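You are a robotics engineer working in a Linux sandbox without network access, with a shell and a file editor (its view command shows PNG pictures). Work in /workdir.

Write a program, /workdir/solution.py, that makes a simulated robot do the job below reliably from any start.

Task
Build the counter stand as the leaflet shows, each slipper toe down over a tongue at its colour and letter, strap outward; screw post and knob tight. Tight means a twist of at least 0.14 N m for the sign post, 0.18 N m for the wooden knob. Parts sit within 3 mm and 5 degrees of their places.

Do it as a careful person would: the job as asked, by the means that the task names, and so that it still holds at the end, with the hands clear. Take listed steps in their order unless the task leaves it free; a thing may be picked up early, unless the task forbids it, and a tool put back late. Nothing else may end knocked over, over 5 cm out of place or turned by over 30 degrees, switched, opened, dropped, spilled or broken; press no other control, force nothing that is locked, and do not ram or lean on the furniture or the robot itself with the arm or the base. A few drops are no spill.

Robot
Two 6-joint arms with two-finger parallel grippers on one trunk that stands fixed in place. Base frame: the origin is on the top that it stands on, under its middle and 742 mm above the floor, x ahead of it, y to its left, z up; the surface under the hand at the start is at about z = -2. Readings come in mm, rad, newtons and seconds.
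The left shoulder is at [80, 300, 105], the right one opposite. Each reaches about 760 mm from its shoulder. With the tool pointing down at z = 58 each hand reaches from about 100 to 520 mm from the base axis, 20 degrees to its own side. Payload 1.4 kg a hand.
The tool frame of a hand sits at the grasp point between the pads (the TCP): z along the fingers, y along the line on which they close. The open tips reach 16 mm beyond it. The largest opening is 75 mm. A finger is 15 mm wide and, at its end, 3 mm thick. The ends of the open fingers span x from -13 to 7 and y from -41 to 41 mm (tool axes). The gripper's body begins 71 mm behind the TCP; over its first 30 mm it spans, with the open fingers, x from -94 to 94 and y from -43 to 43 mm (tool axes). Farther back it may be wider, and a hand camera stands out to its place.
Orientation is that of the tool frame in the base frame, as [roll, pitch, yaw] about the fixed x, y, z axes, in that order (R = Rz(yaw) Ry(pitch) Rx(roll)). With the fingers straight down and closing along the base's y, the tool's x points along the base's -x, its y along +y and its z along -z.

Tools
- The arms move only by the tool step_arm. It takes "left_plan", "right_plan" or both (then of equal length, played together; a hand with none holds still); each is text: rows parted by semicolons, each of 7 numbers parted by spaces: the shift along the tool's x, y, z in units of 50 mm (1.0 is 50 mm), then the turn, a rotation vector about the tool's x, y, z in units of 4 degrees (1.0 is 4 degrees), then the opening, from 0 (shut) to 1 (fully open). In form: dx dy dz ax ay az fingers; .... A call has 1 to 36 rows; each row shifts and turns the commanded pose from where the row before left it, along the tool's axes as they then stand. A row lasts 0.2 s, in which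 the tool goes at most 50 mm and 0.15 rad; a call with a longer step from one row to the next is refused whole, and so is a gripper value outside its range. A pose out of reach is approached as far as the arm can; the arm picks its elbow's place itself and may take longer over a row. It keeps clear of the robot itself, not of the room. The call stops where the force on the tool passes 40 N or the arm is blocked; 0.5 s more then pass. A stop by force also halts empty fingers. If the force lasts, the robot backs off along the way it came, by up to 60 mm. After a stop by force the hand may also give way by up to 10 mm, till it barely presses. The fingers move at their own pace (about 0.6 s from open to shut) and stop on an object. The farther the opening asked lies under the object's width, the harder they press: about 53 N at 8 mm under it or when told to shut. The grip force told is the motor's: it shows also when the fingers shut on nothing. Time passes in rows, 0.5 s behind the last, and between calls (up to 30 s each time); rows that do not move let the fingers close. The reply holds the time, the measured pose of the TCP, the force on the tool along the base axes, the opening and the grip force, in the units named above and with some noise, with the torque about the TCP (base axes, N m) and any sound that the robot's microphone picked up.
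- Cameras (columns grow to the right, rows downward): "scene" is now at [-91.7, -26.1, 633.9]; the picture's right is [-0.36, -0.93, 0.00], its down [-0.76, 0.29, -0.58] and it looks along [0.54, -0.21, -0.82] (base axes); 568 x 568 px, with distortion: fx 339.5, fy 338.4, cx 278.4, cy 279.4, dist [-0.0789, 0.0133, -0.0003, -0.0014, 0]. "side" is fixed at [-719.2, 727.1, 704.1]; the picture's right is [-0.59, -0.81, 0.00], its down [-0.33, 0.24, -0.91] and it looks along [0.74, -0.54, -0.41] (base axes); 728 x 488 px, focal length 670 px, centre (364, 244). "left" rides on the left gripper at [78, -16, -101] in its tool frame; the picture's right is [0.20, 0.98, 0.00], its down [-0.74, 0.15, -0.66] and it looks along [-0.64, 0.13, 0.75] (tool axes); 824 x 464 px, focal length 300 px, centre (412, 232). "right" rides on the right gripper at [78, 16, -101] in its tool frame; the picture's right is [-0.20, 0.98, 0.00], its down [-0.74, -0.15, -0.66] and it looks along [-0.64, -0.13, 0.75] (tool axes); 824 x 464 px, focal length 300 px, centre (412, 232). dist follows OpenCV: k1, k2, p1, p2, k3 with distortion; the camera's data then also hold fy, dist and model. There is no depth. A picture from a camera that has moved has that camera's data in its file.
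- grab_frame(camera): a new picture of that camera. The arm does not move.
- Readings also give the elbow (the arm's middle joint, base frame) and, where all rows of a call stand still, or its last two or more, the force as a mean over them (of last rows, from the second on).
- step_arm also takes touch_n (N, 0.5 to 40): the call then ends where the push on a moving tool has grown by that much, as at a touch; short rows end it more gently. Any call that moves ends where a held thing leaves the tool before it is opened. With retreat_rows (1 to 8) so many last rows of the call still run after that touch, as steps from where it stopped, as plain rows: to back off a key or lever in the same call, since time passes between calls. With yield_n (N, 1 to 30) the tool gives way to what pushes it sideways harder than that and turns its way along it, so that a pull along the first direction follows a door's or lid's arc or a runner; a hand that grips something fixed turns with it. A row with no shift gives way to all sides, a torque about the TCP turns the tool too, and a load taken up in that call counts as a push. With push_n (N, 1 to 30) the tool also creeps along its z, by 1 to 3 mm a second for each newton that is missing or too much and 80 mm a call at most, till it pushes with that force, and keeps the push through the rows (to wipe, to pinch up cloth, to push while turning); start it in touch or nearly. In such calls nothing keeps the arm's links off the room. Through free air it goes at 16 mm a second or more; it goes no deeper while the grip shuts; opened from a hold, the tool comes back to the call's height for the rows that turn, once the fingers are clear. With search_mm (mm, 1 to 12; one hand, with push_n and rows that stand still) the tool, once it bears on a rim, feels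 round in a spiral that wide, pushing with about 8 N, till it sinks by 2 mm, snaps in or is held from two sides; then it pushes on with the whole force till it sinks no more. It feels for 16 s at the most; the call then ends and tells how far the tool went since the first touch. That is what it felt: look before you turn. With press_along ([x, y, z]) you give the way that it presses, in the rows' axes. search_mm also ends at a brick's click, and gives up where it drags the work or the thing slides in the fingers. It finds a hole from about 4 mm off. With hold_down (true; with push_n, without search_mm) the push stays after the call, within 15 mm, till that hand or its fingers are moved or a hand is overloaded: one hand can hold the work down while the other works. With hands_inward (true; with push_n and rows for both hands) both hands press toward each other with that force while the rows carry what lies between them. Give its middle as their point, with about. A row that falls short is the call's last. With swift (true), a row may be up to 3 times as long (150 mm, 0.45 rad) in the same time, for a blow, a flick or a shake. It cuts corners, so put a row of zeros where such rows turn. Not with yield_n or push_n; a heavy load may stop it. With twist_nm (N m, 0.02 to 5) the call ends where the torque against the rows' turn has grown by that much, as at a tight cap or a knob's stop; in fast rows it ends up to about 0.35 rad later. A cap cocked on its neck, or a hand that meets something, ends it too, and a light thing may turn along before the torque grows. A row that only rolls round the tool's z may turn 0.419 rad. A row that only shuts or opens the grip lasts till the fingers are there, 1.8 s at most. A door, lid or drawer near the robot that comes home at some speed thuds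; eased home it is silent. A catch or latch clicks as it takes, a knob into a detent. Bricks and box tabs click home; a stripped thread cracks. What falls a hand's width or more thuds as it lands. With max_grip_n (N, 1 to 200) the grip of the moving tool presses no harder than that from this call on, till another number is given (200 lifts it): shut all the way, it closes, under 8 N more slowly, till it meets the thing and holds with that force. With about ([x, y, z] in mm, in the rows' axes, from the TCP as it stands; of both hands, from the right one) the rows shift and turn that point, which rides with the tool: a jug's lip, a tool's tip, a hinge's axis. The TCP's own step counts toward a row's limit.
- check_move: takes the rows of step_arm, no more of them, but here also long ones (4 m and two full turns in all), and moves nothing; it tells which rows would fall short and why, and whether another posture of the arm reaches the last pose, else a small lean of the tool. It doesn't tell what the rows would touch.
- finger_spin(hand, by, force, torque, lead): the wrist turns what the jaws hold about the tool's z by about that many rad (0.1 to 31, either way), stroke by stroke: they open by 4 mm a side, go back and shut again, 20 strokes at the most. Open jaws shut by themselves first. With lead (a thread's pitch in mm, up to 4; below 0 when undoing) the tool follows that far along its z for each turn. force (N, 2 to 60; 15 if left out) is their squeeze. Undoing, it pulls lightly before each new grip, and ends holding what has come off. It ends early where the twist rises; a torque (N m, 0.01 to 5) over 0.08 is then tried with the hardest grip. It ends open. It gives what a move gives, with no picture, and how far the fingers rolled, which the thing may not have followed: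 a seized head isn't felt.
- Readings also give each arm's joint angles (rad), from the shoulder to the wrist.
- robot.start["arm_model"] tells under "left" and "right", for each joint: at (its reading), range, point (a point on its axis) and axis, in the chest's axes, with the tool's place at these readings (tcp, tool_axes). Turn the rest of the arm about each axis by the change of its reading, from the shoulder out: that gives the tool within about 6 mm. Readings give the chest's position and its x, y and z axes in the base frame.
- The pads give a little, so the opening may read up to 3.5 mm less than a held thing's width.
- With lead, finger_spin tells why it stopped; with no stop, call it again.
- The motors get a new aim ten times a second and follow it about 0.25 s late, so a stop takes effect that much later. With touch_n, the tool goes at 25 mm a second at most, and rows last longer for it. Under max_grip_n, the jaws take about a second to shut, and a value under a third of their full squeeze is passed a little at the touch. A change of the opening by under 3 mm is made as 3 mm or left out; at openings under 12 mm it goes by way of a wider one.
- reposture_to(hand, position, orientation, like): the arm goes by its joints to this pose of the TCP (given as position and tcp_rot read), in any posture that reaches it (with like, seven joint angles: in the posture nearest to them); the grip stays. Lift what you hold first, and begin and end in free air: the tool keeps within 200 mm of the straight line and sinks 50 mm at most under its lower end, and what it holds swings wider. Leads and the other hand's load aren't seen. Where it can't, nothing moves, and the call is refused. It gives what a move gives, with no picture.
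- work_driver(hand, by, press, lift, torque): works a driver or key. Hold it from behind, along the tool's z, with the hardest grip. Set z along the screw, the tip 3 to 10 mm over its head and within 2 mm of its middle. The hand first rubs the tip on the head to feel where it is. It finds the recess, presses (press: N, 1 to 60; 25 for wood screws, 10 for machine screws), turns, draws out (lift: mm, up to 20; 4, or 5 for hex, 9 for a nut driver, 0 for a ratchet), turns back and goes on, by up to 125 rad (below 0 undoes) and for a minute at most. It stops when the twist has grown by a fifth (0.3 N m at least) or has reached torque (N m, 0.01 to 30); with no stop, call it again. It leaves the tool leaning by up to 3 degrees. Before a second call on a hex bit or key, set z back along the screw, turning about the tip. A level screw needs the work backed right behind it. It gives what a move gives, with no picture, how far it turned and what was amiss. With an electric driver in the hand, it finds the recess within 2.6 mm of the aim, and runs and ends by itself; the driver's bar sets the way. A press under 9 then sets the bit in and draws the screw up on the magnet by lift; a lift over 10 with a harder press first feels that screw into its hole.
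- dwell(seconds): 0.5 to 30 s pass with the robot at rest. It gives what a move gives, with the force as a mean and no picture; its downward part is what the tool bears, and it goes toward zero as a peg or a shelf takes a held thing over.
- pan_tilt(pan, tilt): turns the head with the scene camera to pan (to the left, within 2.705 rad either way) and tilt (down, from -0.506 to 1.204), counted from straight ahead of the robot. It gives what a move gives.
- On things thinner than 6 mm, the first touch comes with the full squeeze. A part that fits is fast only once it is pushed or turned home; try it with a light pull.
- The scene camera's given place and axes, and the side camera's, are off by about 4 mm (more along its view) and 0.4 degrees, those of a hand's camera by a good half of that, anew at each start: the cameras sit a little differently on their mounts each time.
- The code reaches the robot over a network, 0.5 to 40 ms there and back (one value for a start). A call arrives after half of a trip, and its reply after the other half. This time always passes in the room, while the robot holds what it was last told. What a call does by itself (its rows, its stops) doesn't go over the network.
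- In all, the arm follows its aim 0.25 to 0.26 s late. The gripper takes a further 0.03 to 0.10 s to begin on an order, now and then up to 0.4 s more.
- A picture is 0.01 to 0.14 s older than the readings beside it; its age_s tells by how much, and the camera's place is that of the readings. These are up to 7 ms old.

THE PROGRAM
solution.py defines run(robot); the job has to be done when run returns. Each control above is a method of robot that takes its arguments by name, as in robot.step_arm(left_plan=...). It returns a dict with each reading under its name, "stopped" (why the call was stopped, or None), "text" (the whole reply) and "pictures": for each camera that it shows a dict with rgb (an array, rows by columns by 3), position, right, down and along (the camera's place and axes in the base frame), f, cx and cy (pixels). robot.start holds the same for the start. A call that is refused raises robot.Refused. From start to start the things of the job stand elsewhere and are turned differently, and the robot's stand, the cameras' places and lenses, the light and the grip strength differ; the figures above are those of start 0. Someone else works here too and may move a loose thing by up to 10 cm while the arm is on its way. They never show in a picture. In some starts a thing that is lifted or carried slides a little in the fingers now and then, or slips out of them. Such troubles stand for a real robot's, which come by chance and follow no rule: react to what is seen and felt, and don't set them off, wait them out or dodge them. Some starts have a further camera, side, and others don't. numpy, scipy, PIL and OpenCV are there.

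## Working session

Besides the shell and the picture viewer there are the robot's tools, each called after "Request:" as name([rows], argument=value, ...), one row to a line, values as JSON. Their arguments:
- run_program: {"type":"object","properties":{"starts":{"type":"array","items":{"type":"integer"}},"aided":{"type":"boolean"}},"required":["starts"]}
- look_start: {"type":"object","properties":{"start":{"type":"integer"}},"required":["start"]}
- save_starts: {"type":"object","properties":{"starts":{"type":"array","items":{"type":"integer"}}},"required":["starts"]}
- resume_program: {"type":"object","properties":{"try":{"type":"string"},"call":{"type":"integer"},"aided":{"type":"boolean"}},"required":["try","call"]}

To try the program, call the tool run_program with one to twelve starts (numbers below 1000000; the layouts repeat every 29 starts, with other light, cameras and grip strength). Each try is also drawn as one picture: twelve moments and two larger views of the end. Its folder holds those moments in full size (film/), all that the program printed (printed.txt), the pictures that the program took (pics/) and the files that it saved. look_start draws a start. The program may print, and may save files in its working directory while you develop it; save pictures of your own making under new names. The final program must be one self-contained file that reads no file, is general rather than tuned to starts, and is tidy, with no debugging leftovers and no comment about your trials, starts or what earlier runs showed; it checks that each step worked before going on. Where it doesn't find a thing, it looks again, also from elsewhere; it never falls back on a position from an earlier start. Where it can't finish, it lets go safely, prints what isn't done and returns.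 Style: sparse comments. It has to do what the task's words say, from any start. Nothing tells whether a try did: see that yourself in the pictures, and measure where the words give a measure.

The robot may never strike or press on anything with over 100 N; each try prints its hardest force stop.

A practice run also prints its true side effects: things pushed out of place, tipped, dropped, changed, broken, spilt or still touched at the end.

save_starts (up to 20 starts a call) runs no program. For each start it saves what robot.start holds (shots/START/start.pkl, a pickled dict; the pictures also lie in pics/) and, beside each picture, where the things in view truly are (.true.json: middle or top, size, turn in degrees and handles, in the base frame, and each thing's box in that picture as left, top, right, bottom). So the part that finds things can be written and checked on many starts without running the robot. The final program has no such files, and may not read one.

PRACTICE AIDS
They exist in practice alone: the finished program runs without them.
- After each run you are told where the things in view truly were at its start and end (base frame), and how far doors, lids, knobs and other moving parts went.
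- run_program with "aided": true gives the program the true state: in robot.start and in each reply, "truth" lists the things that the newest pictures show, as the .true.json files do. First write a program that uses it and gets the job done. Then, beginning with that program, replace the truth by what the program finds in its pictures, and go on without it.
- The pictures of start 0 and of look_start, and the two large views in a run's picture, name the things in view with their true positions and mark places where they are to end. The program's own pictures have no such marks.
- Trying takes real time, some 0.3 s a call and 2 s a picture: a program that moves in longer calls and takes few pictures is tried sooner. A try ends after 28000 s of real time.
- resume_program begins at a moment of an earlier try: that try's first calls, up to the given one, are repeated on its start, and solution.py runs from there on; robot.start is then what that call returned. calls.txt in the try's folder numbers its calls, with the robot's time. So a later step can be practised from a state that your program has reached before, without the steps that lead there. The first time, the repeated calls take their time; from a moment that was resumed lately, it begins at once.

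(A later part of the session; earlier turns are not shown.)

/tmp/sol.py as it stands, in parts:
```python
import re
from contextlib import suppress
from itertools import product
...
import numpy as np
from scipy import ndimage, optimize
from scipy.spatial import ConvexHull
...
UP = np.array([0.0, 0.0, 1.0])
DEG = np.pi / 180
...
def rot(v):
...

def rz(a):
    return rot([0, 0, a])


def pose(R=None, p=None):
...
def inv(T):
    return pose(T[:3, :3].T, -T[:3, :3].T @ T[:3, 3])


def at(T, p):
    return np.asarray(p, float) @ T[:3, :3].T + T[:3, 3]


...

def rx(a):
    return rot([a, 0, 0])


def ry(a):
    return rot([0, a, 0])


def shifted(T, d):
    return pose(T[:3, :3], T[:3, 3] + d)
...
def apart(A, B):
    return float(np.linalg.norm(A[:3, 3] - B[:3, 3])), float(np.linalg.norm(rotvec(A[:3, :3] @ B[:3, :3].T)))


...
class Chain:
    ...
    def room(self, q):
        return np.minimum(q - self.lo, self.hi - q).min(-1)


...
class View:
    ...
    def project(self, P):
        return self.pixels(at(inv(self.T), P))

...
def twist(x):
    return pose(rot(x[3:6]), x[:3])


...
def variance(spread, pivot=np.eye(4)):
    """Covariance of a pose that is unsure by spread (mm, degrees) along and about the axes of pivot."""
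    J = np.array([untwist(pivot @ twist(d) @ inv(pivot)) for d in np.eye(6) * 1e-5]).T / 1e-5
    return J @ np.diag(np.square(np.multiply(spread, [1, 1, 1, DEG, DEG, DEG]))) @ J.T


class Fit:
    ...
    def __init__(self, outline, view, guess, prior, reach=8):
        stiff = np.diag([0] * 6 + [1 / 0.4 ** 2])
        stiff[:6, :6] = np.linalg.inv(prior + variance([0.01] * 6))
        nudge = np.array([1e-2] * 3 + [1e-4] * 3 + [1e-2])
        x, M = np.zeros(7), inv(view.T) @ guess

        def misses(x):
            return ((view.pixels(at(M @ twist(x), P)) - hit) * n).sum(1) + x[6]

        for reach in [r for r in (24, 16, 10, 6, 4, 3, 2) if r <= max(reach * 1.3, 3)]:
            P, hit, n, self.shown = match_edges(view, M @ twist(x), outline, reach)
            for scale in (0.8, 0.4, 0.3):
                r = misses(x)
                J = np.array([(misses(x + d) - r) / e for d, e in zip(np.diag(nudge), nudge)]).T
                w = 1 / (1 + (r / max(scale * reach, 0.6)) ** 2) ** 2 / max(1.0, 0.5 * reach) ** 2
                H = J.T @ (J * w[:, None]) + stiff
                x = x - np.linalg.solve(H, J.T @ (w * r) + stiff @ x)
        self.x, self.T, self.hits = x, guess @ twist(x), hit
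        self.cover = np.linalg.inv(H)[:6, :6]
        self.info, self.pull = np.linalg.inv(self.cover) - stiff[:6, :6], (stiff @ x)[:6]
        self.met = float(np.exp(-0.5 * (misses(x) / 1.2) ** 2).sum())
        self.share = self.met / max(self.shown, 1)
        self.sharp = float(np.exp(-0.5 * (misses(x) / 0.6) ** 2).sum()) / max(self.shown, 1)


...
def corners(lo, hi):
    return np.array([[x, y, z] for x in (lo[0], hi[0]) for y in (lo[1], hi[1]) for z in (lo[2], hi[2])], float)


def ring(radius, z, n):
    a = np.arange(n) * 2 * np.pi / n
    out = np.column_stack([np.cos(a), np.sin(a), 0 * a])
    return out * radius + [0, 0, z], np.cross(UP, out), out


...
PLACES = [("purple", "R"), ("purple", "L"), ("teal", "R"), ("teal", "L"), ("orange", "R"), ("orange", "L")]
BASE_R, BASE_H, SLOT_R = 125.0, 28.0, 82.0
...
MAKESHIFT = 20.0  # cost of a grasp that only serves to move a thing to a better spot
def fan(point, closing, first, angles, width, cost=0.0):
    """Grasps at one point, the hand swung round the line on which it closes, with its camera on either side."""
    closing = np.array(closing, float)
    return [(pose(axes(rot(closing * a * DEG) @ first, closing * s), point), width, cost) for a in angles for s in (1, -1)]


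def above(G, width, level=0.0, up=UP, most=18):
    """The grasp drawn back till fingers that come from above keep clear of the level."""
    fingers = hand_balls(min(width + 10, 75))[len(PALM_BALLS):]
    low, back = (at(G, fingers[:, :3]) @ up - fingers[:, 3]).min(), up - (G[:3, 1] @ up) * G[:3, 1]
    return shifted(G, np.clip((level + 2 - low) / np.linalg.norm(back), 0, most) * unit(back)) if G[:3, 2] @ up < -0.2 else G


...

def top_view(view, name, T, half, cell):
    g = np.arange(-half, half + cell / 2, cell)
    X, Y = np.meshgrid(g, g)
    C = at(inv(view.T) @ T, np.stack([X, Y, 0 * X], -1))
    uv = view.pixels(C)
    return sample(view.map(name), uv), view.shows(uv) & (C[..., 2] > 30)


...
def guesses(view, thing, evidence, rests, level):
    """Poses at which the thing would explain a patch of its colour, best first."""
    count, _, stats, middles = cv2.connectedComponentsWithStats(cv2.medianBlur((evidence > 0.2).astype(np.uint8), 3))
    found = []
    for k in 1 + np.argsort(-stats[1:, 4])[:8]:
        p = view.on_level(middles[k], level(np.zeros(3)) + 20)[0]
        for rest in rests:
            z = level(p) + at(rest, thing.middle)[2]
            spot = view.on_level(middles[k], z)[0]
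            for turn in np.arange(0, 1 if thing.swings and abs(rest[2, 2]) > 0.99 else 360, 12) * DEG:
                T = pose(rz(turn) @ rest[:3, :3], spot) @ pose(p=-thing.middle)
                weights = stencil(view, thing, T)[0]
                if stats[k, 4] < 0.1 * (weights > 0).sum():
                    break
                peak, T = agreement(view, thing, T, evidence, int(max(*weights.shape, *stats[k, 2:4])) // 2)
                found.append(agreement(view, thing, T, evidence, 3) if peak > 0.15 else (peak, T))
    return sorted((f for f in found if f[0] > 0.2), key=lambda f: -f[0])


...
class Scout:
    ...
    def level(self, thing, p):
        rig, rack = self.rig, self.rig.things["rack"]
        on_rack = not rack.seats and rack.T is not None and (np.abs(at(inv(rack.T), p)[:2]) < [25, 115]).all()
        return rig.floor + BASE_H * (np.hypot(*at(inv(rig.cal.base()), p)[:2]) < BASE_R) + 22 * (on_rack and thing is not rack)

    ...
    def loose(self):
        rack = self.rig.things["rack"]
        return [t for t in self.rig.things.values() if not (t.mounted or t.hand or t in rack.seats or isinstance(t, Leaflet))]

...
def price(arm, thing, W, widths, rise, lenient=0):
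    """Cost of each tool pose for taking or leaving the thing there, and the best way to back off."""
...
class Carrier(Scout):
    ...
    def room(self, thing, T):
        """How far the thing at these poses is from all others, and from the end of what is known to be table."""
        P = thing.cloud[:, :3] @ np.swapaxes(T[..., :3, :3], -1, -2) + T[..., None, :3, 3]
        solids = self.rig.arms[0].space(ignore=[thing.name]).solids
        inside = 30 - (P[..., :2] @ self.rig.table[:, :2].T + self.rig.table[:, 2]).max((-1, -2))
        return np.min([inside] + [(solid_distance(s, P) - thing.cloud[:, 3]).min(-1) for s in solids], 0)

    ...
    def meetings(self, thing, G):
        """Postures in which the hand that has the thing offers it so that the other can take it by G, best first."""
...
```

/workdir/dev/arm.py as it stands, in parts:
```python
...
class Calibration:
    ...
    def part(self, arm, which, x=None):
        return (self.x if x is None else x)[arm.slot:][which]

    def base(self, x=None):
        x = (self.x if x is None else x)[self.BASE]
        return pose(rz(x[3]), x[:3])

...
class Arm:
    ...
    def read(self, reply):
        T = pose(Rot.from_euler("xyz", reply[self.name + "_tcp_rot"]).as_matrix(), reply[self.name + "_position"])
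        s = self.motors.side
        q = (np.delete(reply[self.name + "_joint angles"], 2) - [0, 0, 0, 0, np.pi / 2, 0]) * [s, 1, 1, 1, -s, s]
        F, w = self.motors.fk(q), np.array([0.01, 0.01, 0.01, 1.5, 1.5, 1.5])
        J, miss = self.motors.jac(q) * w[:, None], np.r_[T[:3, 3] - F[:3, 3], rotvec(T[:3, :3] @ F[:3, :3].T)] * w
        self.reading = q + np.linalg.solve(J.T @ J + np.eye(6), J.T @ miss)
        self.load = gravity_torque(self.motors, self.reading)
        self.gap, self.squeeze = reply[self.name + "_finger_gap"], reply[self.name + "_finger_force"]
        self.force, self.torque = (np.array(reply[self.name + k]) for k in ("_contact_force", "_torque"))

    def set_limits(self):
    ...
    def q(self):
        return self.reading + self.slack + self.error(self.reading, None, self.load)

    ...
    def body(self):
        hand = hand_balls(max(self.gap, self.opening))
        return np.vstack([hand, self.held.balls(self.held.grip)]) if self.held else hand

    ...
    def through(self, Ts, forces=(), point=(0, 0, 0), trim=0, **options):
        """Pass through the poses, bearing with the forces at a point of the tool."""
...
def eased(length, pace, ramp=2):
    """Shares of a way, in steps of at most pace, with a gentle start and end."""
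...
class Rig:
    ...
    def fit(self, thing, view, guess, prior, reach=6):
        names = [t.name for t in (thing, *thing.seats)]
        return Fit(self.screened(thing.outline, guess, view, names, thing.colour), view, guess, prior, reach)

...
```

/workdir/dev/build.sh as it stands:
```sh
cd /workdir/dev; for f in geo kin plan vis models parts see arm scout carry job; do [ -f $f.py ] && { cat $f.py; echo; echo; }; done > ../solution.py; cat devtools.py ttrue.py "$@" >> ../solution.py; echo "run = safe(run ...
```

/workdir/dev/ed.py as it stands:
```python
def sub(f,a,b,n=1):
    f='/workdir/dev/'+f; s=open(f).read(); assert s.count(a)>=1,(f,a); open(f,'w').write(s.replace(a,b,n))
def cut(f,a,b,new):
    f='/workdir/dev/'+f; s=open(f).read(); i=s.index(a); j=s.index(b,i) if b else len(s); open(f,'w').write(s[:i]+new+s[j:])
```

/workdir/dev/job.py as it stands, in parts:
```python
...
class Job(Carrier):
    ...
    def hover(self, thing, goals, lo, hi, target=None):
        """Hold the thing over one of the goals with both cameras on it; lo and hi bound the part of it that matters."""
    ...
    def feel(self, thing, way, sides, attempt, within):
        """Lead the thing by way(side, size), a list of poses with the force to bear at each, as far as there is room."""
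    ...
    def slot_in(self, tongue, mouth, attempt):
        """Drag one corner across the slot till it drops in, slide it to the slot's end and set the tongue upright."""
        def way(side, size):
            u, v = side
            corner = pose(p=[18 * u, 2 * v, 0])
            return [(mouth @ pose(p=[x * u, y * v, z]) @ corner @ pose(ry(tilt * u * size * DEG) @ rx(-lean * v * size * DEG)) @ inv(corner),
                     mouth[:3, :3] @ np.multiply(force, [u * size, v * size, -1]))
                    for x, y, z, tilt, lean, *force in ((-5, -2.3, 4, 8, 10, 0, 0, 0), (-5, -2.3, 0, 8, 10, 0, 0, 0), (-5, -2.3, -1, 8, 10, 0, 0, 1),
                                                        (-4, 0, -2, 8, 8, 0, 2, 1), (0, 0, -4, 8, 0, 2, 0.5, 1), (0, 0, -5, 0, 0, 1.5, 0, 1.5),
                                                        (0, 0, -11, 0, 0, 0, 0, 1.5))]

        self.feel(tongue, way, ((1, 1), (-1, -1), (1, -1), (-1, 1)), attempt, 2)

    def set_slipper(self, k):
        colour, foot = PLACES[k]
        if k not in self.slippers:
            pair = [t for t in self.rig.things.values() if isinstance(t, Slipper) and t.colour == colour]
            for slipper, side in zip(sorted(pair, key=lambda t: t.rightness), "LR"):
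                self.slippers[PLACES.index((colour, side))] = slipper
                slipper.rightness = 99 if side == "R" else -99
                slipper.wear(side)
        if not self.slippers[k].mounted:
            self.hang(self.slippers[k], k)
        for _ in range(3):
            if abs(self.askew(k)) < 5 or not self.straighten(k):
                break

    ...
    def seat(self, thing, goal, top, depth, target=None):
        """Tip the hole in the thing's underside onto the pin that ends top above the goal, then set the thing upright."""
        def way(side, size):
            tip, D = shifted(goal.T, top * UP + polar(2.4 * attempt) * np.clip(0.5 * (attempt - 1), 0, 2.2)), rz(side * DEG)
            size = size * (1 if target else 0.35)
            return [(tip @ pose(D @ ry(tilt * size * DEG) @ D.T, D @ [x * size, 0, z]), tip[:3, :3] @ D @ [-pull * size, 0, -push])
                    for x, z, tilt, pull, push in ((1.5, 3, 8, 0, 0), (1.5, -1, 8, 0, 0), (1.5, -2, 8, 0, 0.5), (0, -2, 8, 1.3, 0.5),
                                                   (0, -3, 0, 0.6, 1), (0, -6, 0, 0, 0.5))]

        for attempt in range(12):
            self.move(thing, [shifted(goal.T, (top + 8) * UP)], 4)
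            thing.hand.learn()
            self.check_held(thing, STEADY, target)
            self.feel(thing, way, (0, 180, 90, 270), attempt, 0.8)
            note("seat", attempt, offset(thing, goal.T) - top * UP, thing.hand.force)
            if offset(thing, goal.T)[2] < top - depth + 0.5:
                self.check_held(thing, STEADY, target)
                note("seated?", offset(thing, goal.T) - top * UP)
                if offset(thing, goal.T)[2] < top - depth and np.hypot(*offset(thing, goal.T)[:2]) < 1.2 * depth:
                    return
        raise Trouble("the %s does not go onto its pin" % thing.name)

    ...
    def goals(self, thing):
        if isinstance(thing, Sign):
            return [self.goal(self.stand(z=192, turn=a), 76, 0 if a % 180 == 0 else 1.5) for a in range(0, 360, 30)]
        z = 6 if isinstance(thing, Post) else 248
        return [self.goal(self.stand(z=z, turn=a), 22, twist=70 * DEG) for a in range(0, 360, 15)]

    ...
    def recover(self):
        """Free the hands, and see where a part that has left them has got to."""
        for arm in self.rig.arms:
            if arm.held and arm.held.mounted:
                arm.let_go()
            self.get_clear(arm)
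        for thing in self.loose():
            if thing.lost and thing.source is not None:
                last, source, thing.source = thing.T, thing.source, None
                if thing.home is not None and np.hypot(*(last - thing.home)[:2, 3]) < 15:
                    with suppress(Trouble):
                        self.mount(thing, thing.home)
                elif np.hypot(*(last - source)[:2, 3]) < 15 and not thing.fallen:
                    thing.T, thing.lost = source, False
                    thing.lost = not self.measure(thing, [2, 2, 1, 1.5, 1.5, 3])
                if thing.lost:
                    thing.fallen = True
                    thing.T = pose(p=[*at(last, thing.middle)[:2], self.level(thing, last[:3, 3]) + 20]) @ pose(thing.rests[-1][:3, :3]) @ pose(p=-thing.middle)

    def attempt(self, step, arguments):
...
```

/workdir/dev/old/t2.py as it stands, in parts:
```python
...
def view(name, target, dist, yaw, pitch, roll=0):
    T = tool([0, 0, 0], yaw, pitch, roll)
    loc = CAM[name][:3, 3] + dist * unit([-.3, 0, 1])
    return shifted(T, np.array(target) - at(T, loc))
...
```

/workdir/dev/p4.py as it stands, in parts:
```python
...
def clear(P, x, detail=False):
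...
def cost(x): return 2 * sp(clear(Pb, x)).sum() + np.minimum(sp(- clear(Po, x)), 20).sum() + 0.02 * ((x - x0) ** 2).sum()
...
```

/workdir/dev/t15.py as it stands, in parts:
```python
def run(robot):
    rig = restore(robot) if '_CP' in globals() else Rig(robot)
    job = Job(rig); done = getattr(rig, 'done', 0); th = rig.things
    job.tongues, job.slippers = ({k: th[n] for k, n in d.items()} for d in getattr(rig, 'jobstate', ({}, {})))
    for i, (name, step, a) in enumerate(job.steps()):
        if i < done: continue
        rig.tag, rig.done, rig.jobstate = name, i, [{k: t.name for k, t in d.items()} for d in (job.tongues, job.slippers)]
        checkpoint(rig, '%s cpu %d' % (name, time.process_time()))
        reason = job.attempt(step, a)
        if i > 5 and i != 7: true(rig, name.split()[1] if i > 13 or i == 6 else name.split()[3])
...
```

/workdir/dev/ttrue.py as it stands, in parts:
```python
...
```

```bash
cd /workdir/dev; cat > e.py <<'EOF'
from ed import *
sub('geo.py','import re\n','''"""Builds the counter stand: six tongues, three pairs of slippers, post, sign and knob. Lengths are in mm."""
import re
''')
sub('geo.py','from scipy import ndimage, optimize','from scipy import ndimage')
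sub('geo.py','''def rx(a):
    return rot([a, 0, 0])


def ry(a):
    return rot([0, a, 0])


''','')
sub('geo.py','''def rz(a):''','''def rx(a):
    return rot([a, 0, 0])


def ry(a):
    return rot([0, a, 0])


def rz(a):''')
sub('see.py','def top_view(','# Searching a picture for the base, the leaflet or a part.\n\ndef top_view(')
sub('see.py','    count, _, stats, middles = cv2.connectedComponentsWithStats(cv2.medianBlur((evidence > 0.2).astype(np.uint8), 3))','    stats, middles = cv2.connectedComponentsWithStats(cv2.medianBlur((evidence > 0.2).astype(np.uint8), 3))[2:]')
sub('job.py','''        colour, foot = PLACES[k]
        if k not in self.slippers:
''','''        if k not in self.slippers:
            colour = PLACES[k][0]
''')
sub('vis.py','''        self.x, self.T, self.hits = x, guess @ twist(x), hit
''','''        self.x, self.hits = x, hit  # DEV
        self.T = guess @ twist(x)
''')
sub('arm.py','''for k in ("_contact_force", "_torque"))
''','''for k in ("_contact_force", "_torque"))  # DEV
''')
EOF
python3 e.py; python3 final.py /tmp/sol.py; grep -n "fit\.x\|\.cover" /tmp/sol.py; for f in geo kin plan vis models parts see arm scout carry job; do awk -v f=$f 'length>130 && !/note\(/ {print f":"NR":"$0}' $f.py; done
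```

```text
unused local squash {'share', 'G'}
unused local gripped {'G'}
unused local through {'aim'}
unused attrs set()
unused consts {'BORDER_REPLICATE', 'TCP', 'INTER_LINEAR', 'COLOR_RGB2HSV', 'INTER_NEAREST', 'MORPH_TOPHAT'}
2745 lines; longest 160 ; over 130: 34
493:        self.cover = np.linalg.inv(H)[:6, :6]
494:        self.info, self.pull = np.linalg.inv(self.cover) - stiff[:6, :6], (stiff @ x)[:6]
parts:89:            grasps += [(above(G, 36, -2, up), 36, 4) for G, _, _ in fan([0, 0, z] + 6 * up, [1, 0, 0], -up, range(-70, 71, 10), 36)]
parts:126:            grasps += fan(middle, closing, [0, 1, 0], [*range(-150, -20, 20), *range(30, 160, 20)], round(np.ptp(reach)), MAKESHIFT + 3)
parts:189:                grasps += fan([x, 0, 42], polar((90 + skew) * DEG), -UP, range(-70, 71, 20), 20 + abs(skew), MAKESHIFT + abs(skew) / 10)
arm:540:        trials = [view.project(at(thing.place @ twist(d), thing.cloud[:, :3])) for d in (0 * prior[0], *np.linalg.cholesky(prior).T)]
scout:35:        near = np.min([np.linalg.norm(spots - arm.chain.foot, axis=1) for arm in rig.arms], 0) < 800 + 1.6 * thing.points[:, 2].max()
scout:43:            uv = view.project(at(thing.T, thing.middle) + corners([-1] * 3, [1] * 3) * (around + np.ptp(thing.points, axis=0).max() / 2))
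scout:47:        taken = [at(t.T, t.middle) for t in self.loose() if t.colour == thing.colour and t.rough and not t.lost and t is not thing]
scout:49:        for _, T in guesses(view, thing, evidence, thing.rests if thing.fallen else thing.rests[:1], lambda p: self.level(thing, p)):
scout:51:            if around and np.linalg.norm(middle - at(thing.T, thing.middle)) > around or any(np.linalg.norm(middle - p) < 55 for p in taken):
scout:55:            if len(tried) < (12 if thing.fallen else 4) and all(far > 20 or turn > 0.6 for far, turn in (apart(T, S) for S in tried)):
scout:94:            fits = [rig.fit(tongue, view, upright @ pose(rx(lean * DEG), [0, 0.15 * lean, 0]), variance([0.5, 1.2, 0.3, 0.7, 0.2, 0.3]), 4)
scout:123:                cost += sum(3 * np.maximum(rays @ ray, 0) ** 4 for ray in used) + (0 if facing is None else 4 * np.abs(rays @ facing))
scout:233:            rig.fixed["bounds"] += [box(pose(p=[400, s * (edge + far), 0]), [800, 300, high]) for far, high in ((470, 120), (700, 900))]
scout:248:        feet = [at(t.T, t.points) for t in self.loose()] + [at(rig.cal.base(), ring(BASE_R, 0, 12)[0]), corners([20, -345, 0], [100, 345, 0])]
carry:47:        best[ok], ways[ok] = 0.12 / (room[ok] + 0.03) + 5 / (clear[ok] - 5.5) + 0.3 * way + 2 * np.maximum(q[ok, 0, 1] - 0.7, 0), way
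carry:129:        if thing.pad and holder is thing and total[k, g] > MAKESHIFT and thing.drags < 3 + thing.cramped and self.drag(thing, goals):
carry:157:        if apart(W, planned)[0] > 12 or np.isinf(price(arm, thing, W[None], np.array([width]), thing.lift, thing.cramped + 2)[0][0]):
carry:325:                    cost = self.prospect(thing, T[2, k], values) + 40 / (clear - 5) + 60 / (max(room[k], 0) + 5) + abs(np.linalg.norm(ways[k]) - 80) / 15
carry:348:        costs = [(price(arm, thing, T @ thing.grasps, thing.widths, thing.lift)[0] + v).min() for arm, v in zip(self.rig.arms, values)]
carry:359:        (qa, ra), (qb, rb) = (arm.chain.ik(np.stack([T @ g, T @ g @ back], 1)) for arm, g in ((giver, inv(thing.grip)), (taker, G)))
carry:378:                best = min([best] + [(total[g] + cost, g, q) for cost, q in self.meetings(thing, thing.grasps[g])], key=lambda b: b[0])
job:92:            return [(mouth @ pose(p=[x * u, y * v, z]) @ corner @ pose(ry(tilt * u * size * DEG) @ rx(-lean * v * size * DEG)) @ inv(corner),
job:94:                    for x, y, z, tilt, lean, *force in ((-5, -2.3, 4, 8, 10, 0, 0, 0), (-5, -2.3, 0, 8, 10, 0, 0, 0), (-5, -2.3, -1, 8, 10, 0, 0, 1),
job:95:                                                        (-4, 0, -2, 8, 8, 0, 2, 1), (0, 0, -4, 8, 0, 2, 0.5, 1), (0, 0, -5, 0, 0, 1.5, 0, 1.5),
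job:121:        goals = [self.goal(self.hanging(k, early) @ pose(p=[0, -82, -20]), 114 - early, early / 10) for early in (0, 15, 30, 45, 57)]
job:206:                cost = np.where(clear.min(0) > 8, (10 / np.maximum(clear - 5, 1)).sum(0) + 0.2 / (room.min(0)[i] + 0.03) + R[i, 2, 2], np.inf)
job:225:            fits = [self.rig.fit(slipper, view, self.poised(k, -2, 1.5, lean), variance(*slipper.play), 8) for lean in (-8, 0, 10)]
job:263:            return [(tip @ pose(D @ ry(tilt * size * DEG) @ D.T, D @ [x * size, 0, z]), tip[:3, :3] @ D @ [-pull * size, 0, -push])
job:264:                    for x, z, tilt, pull, push in ((1.5, 3, 8, 0, 0), (1.5, -1, 8, 0, 0), (1.5, -2, 8, 0, 0.5), (0, -2, 8, 1.3, 0.5),
job:300:        stop = arm.through([A @ pose(rz(start + (to - start) * s)) @ G for s in eased(abs(to - start), pace, 5 if options else 2)], **options)
job:316:        goal, way = self.hover(thing, self.goals(thing), [-13, -13, -110 if target else -20], [13, 13, 28 if target else 60], target)
job:350:            options.append((cost.min() / 20 + (lo - hi) * (0.55 + depth / 20), arm, G, hi, lo, angles[cost.argmin()], ways[cost.argmin()]))
job:406:            rocking = [goal.T @ pose(rot(polar(a) * 1.5 * DEG * (a < 6)), max(z - 3.5 * a, -2) * UP) for a in np.arange(1, 5) * np.pi / 2]
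job:511:                    thing.T = pose(p=[*at(last, thing.middle)[:2], self.level(thing, last[:3, 3]) + 20]) @ pose(thing.rests[-1][:3, :3]) @ pose(p=-thing.middle)
```

```bash
cd /workdir/dev; cat > e.py <<'EOF'
from ed import *
def brk(f, a, b, n):
    sub(f, a + ' ' + b, a + '\n' + ' ' * n + b)
brk('parts.py','(above(G, 36, -2, up), 36, 4)','for G, _, _ in',23)
sub('parts.py','''            grasps += fan(middle, closing, [0, 1, 0], [*range(-150, -20, 20), *range(30, 160, 20)], round''','''            swings = [*range(-150, -20, 20), *range(30, 160, 20)]
            grasps += fan(middle, closing, [0, 1, 0], swings, round''')
brk('parts.py','-UP, range(-70, 71, 20), 20 + abs(skew),','MAKESHIFT',30)
brk('arm.py','thing.cloud[:, :3]))','for d in (0 * prior[0]',18)
sub('vis.py','''        self.cover = np.linalg.inv(H)[:6, :6]
        self.info, self.pull = np.linalg.inv(self.cover) -''','''        self.info, self.pull = np.linalg.inv(np.linalg.inv(H)[:6, :6]) -''')
sub('scout.py','''        near = np.min([np.linalg.norm(spots - arm.chain.foot, axis=1) for arm in rig.arms], 0) < 800''','''        far = np.min([np.linalg.norm(spots - arm.chain.foot, axis=1) for arm in rig.arms], 0)
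        near = far < 800''')
sub('scout.py','''            uv = view.project(at(thing.T, thing.middle) + corners([-1] * 3, [1] * 3) * (around + np.ptp(thing.points, axis=0).max() / 2))
''','''            half = around + np.ptp(thing.points, axis=0).max() / 2
            uv = view.project(at(thing.T, thing.middle) + corners([-half] * 3, [half] * 3))
''')
brk('scout.py','taken = [at(t.T, t.middle) for t in self.loose()','if t.colour',17)
sub('scout.py','''        for _, T in guesses(view, thing, evidence, thing.rests if thing.fallen else thing.rests[:1], lambda''','''        rests = thing.rests if thing.fallen else thing.rests[:1]
        for _, T in guesses(view, thing, evidence, rests, lambda''')
sub('scout.py','''> around or any(np.linalg.norm(middle - p) < 55 for p in taken):
''','''> around:
                continue
            if any(np.linalg.norm(middle - p) < 55 for p in taken):
''')
sub('scout.py','''            if len(tried) < (12 if thing.fallen else 4) and all(far > 20 or turn > 0.6 for far, turn in (apart(T, S) for S in tried)):
''','''            new = all(far > 20 or turn > 0.6 for far, turn in (apart(T, S) for S in tried))
            if new and len(tried) < (12 if thing.fallen else 4):
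''')
sub('scout.py','''            fits = [rig.fit(tongue, view, upright @ pose(rx(lean * DEG), [0, 0.15 * lean, 0]), variance([0.5, 1.2, 0.3, 0.7, 0.2, 0.3]), 4)
''','''            prior = variance([0.5, 1.2, 0.3, 0.7, 0.2, 0.3])
            fits = [rig.fit(tongue, view, upright @ pose(rx(lean * DEG), [0, 0.15 * lean, 0]), prior, 4)
''')
sub('scout.py','''for ray in used) + (0 if facing is None else 4 * np.abs(rays @ facing))''','''for ray in used)
                cost += 0 if facing is None else 4 * np.abs(rays @ facing)''')
brk('scout.py','[800, 300, high])','for far, high in',36)
sub('scout.py','''for t in self.loose()] + [at(rig.cal.base(), ring(BASE_R''','''for t in self.loose()]
        feet += [at(rig.cal.base(), ring(BASE_R''')
sub('carry.py','''        best[ok], ways[ok] = 0.12 / (room[ok] + 0.03) + 5 / (clear[ok] - 5.5) + 0.3 * way + 2 * np.maximum(q[ok, 0, 1] - 0.7, 0), way
''','''        best[ok] = 0.12 / (room[ok] + 0.03) + 5 / (clear[ok] - 5.5) + 0.3 * way + 2 * np.maximum(q[ok, 0, 1] - 0.7, 0)
        ways[ok] = way
''')
sub('carry.py','''        if thing.pad and holder is thing and total[k, g] > MAKESHIFT and thing.drags < 3 + thing.cramped and self.drag''','''        draggable = thing.pad and holder is thing and thing.drags < 3 + thing.cramped
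        if draggable and total[k, g] > MAKESHIFT and self.drag''')
sub('carry.py','''        if apart(W, planned)[0] > 12 or np.isinf(price(arm, thing, W[None], np.array([width]), thing.lift, thing.cramped + 2)[0][0]):
''','''        cost = price(arm, thing, W[None], np.array([width]), thing.lift, thing.cramped + 2)[0][0]
        if apart(W, planned)[0] > 12 or np.isinf(cost):
''')
sub('carry.py',''' + 60 / (max(room[k], 0) + 5) + abs(np''',''' + 60 / (max(room[k], 0) + 5)
                    cost += abs(np''')
brk('carry.py','thing.lift)[0] + v).min()','for arm, v in',17)
brk('carry.py','T @ g @ back], 1))','for arm, g in',30)
sub('carry.py','''                best = min([best] + [(total[g] + cost, g, q) for cost, q in self.meetings(thing, thing.grasps[g])], key=lambda b: b[0])
''','''                options = [(total[g] + cost, g, q) for cost, q in self.meetings(thing, thing.grasps[g])]
                best = min([best, *options], key=lambda option: option[0])
''')
cut('job.py','''        def way(side, size):
            u, v = side''','''        self.feel(tongue''','''        stages = ((-5, -2.3, 4, 8, 10, 0, 0, 0), (-5, -2.3, 0, 8, 10, 0, 0, 0), (-5, -2.3, -1, 8, 10, 0, 0, 1),
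                  (-4, 0, -2, 8, 8, 0, 2, 1), (0, 0, -4, 8, 0, 2, 0.5, 1), (0, 0, -5, 0, 0, 1.5, 0, 1.5),
                  (0, 0, -11, 0, 0, 0, 0, 1.5))

        def way(side, size):
            u, v = side
            corner = np.array([18 * u, 2 * v, 0])
            return [(mouth @ pose(ry(tilt * u * size * DEG) @ rx(-lean * v * size * DEG), corner + [x * u, y * v, z])
                     @ pose(p=-corner), mouth[:3, :3] @ np.multiply(force, [u * size, v * size, -1]))
                    for x, y, z, tilt, lean, *force in stages]

''')
brk('job.py','114 - early, early / 10)','for early in',17)
sub('job.py','''                cost = np.where(clear.min(0) > 8, (10 / np.maximum(clear - 5, 1)).sum(0) + 0.2 / (room.min(0)[i] + 0.03) + R[i, 2, 2], np.inf)
''','''                cost = (10 / np.maximum(clear - 5, 1)).sum(0) + 0.2 / (room.min(0)[i] + 0.03) + R[i, 2, 2]
                cost[clear.min(0) <= 8] = np.inf
''')
brk('job.py','variance(*slipper.play), 8)','for lean in',20)
sub('job.py','''        def way(side, size):
            tip, D =''','''        stages = ((1.5, 3, 8, 0, 0), (1.5, -1, 8, 0, 0), (1.5, -2, 8, 0, 0.5), (0, -2, 8, 1.3, 0.5), (0, -3, 0, 0.6, 1),
                  (0, -6, 0, 0, 0.5))

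        def way(side, size):
            tip, D =''')
cut('job.py','''            return [(tip @ pose(D @ ry''','''        for attempt in range(12):''','''            return [(tip @ pose(D @ ry(tilt * size * DEG) @ D.T, D @ [x * size, 0, z]),
                     tip[:3, :3] @ D @ [-pull * size, 0, -push]) for x, z, tilt, pull, push in stages]

''')
sub('job.py','''        stop = arm.through([A @ pose(rz(start + (to - start) * s)) @ G for s in eased(abs(to - start), pace, 5 if options else 2)], **options)
''','''        shares = eased(abs(to - start), pace, 5 if options else 2)
        stop = arm.through([A @ pose(rz(start + (to - start) * s)) @ G for s in shares], **options)
''')
sub('job.py','''        goal, way = self.hover(thing, self.goals(thing), [-13, -13, -110 if target else -20], [13, 13, 28 if target else 60], target)
''','''        low, high = (-110, 28) if target else (-20, 60)
        goal, way = self.hover(thing, self.goals(thing), [-13, -13, low], [13, 13, high], target)
''')
sub('job.py','''            options.append((cost.min() / 20 + (lo - hi) * (0.55 + depth / 20), arm, G, hi, lo, angles[cost.argmin()], ways[cost.argmin()]))
''','''            k = cost.argmin()
            options.append((cost[k] / 20 + (lo - hi) * (0.55 + depth / 20), arm, G, hi, lo, angles[k], ways[k]))
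''')
brk('job.py','max(z - 3.5 * a, -2) * UP)','for a in np',23)
sub('job.py','''                    thing.fallen = True
                    thing.T = pose(p=[*at(last, thing.middle)[:2], self.level(thing, last[:3, 3]) + 20]) @ pose(thing.rests[-1][:3, :3]) @ pose(p=-thing.middle)
''','''                    below = [*at(last, thing.middle)[:2], self.level(thing, last[:3, 3]) + 20]
                    thing.T, thing.fallen = pose(thing.rests[-1][:3, :3], below) @ pose(p=-thing.middle), True
''')
EOF
cp /tmp/sol.py /tmp/sol0.py; python3 e.py; python3 final.py /tmp/sol.py; diff /tmp/sol0.py /tmp/sol.py | grep '^>' | wc -l; sed -n '/def slot_in/,/def set_slipper/p;/def seat/,/for attempt/p' job.py
```

```text
unused local squash {'share', 'G'}
unused local gripped {'G'}
unused local through {'aim'}
unused attrs set()
unused consts {'INTER_LINEAR', 'BORDER_REPLICATE', 'COLOR_RGB2HSV', 'INTER_NEAREST', 'TCP', 'MORPH_TOPHAT'}
2777 lines; longest 130 ; over 130: 0
73
    def slot_in(self, tongue, mouth, attempt):
        """Drag one corner across the slot till it drops in, slide it to the slot's end and set the tongue upright."""
        stages = ((-5, -2.3, 4, 8, 10, 0, 0, 0), (-5, -2.3, 0, 8, 10, 0, 0, 0), (-5, -2.3, -1, 8, 10, 0, 0, 1),
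                  (-4, 0, -2, 8, 8, 0, 2, 1), (0, 0, -4, 8, 0, 2, 0.5, 1), (0, 0, -5, 0, 0, 1.5, 0, 1.5),
                  (0, 0, -11, 0, 0, 0, 0, 1.5))

        def way(side, size):
            u, v = side
            corner = np.array([18 * u, 2 * v, 0])
            return [(mouth @ pose(ry(tilt * u * size * DEG) @ rx(-lean * v * size * DEG), corner + [x * u, y * v, z])
                     @ pose(p=-corner), mouth[:3, :3] @ np.multiply(force, [u * size, v * size, -1]))
                    for x, y, z, tilt, lean, *force in stages]

        self.feel(tongue, way, ((1, 1), (-1, -1), (1, -1), (-1, 1)), attempt, 2)

    def set_slipper(self, k):
    def seat(self, thing, goal, top, depth, target=None):
        """Tip the hole in the thing's underside onto the pin that ends top above the goal, then set the thing upright."""
        stages = ((1.5, 3, 8, 0, 0), (1.5, -1, 8, 0, 0), (1.5, -2, 8, 0, 0.5), (0, -2, 8, 1.3, 0.5), (0, -3, 0, 0.6, 1),
                  (0, -6, 0, 0, 0.5))

        def way(side, size):
            tip, D = shifted(goal.T, top * UP + polar(2.4 * attempt) * np.clip(0.5 * (attempt - 1), 0, 2.2)), rz(side * DEG)
            size = size * (1 if target else 0.35)
            return [(tip @ pose(D @ ry(tilt * size * DEG) @ D.T, D @ [x * size, 0, z]),
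                     tip[:3, :3] @ D @ [-pull * size, 0, -push]) for x, z, tilt, pull, push in stages]

        for attempt in range(12):
```

```bash
cd /workdir/dev; for s in 98 109; do awk '/CHECKPOINT.*the post/{f=1} /SCREW/{if(f) exit} f' ../runs/043_start$s/log.txt | grep -E " seat|JOG|thread|swung|TAKE|PASS|feel|settle" | cut -c1-170 | sed 's/settle \[[^]]*\] \[[^]]*\] \[[^]]*\]/settle/' | head -40; echo; done
```

```text
1215.9 TAKE post right grasp 161 [0.0 0.0 174.0] [0.61 0.35 -0.71] 25 cost 2.13 0.00
1249.3 feel 1 4
1253.1    settle [-0.19 0.52 -0.04]
1256.2 seat 0 [0.77 -0.31 -0.26] [0.6 0.4 2.5]
1256.2 JOG 0 1 -2 1 -3 0 [362.0 -169.0] -88
1258.0 feel 1 4
1261.8    settle [0.82 0.27 0.81]
1264.0    settle [-2.0 0.6 0.3]
1266.1    settle [-1.3 0.6 -0.5]
1268.2    settle [-0.2 -0.1 -1.3]
1271.1 seat 1 [0.4 -1.2 -6.3] [4.0 -1.7 3.1]
1271.1 JOG -10 0 15 14 -4 9 [362.0 -169.0] -88
1271.1 seated? [-0.5 -1.8 -6.2]
1284.1 swung
1284.1 JOG -11 0 13 14 -4 9 [362.0 -169.0] -88
1286.0 thread -114.00 -0.99 0.94 [-3.0 -5.8 -8.9]
1286.0 JOG -11 0 13 14 -4 9 [362.0 -169.0] -88

1120.9 TAKE post right grasp 163 [0.0 0.0 174.0] [0.75 0.43 -0.50] 25 cost 2.37 0.00
1148.8 feel 1 3
1152.8    settle [-0.6 0.3 1.5]
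1154.9    settle [-0.3 -0.2 -1.2]
1157.8 seat 0 [-1.0 -0.9 -6.7] [2.9 2.0 1.3]
1157.8 JOG -4 0 13 14 -2 0 [303.0 132.0] -82
1157.8 seated? [-0.7 0.6 -6.6]
1159.6 swung
1159.6 JOG -4 0 13 14 -2 0 [303.0 132.0] -82
1161.6 thread -6.00 -0.55 0.25 [-3.7 -4.1 -5.3]
1161.6 JOG -4 0 13 14 -2 0 [303.0 132.0] -82
```

```bash
cd /workdir/dev; sh build.sh t15.py
```

```text
(no output)
```

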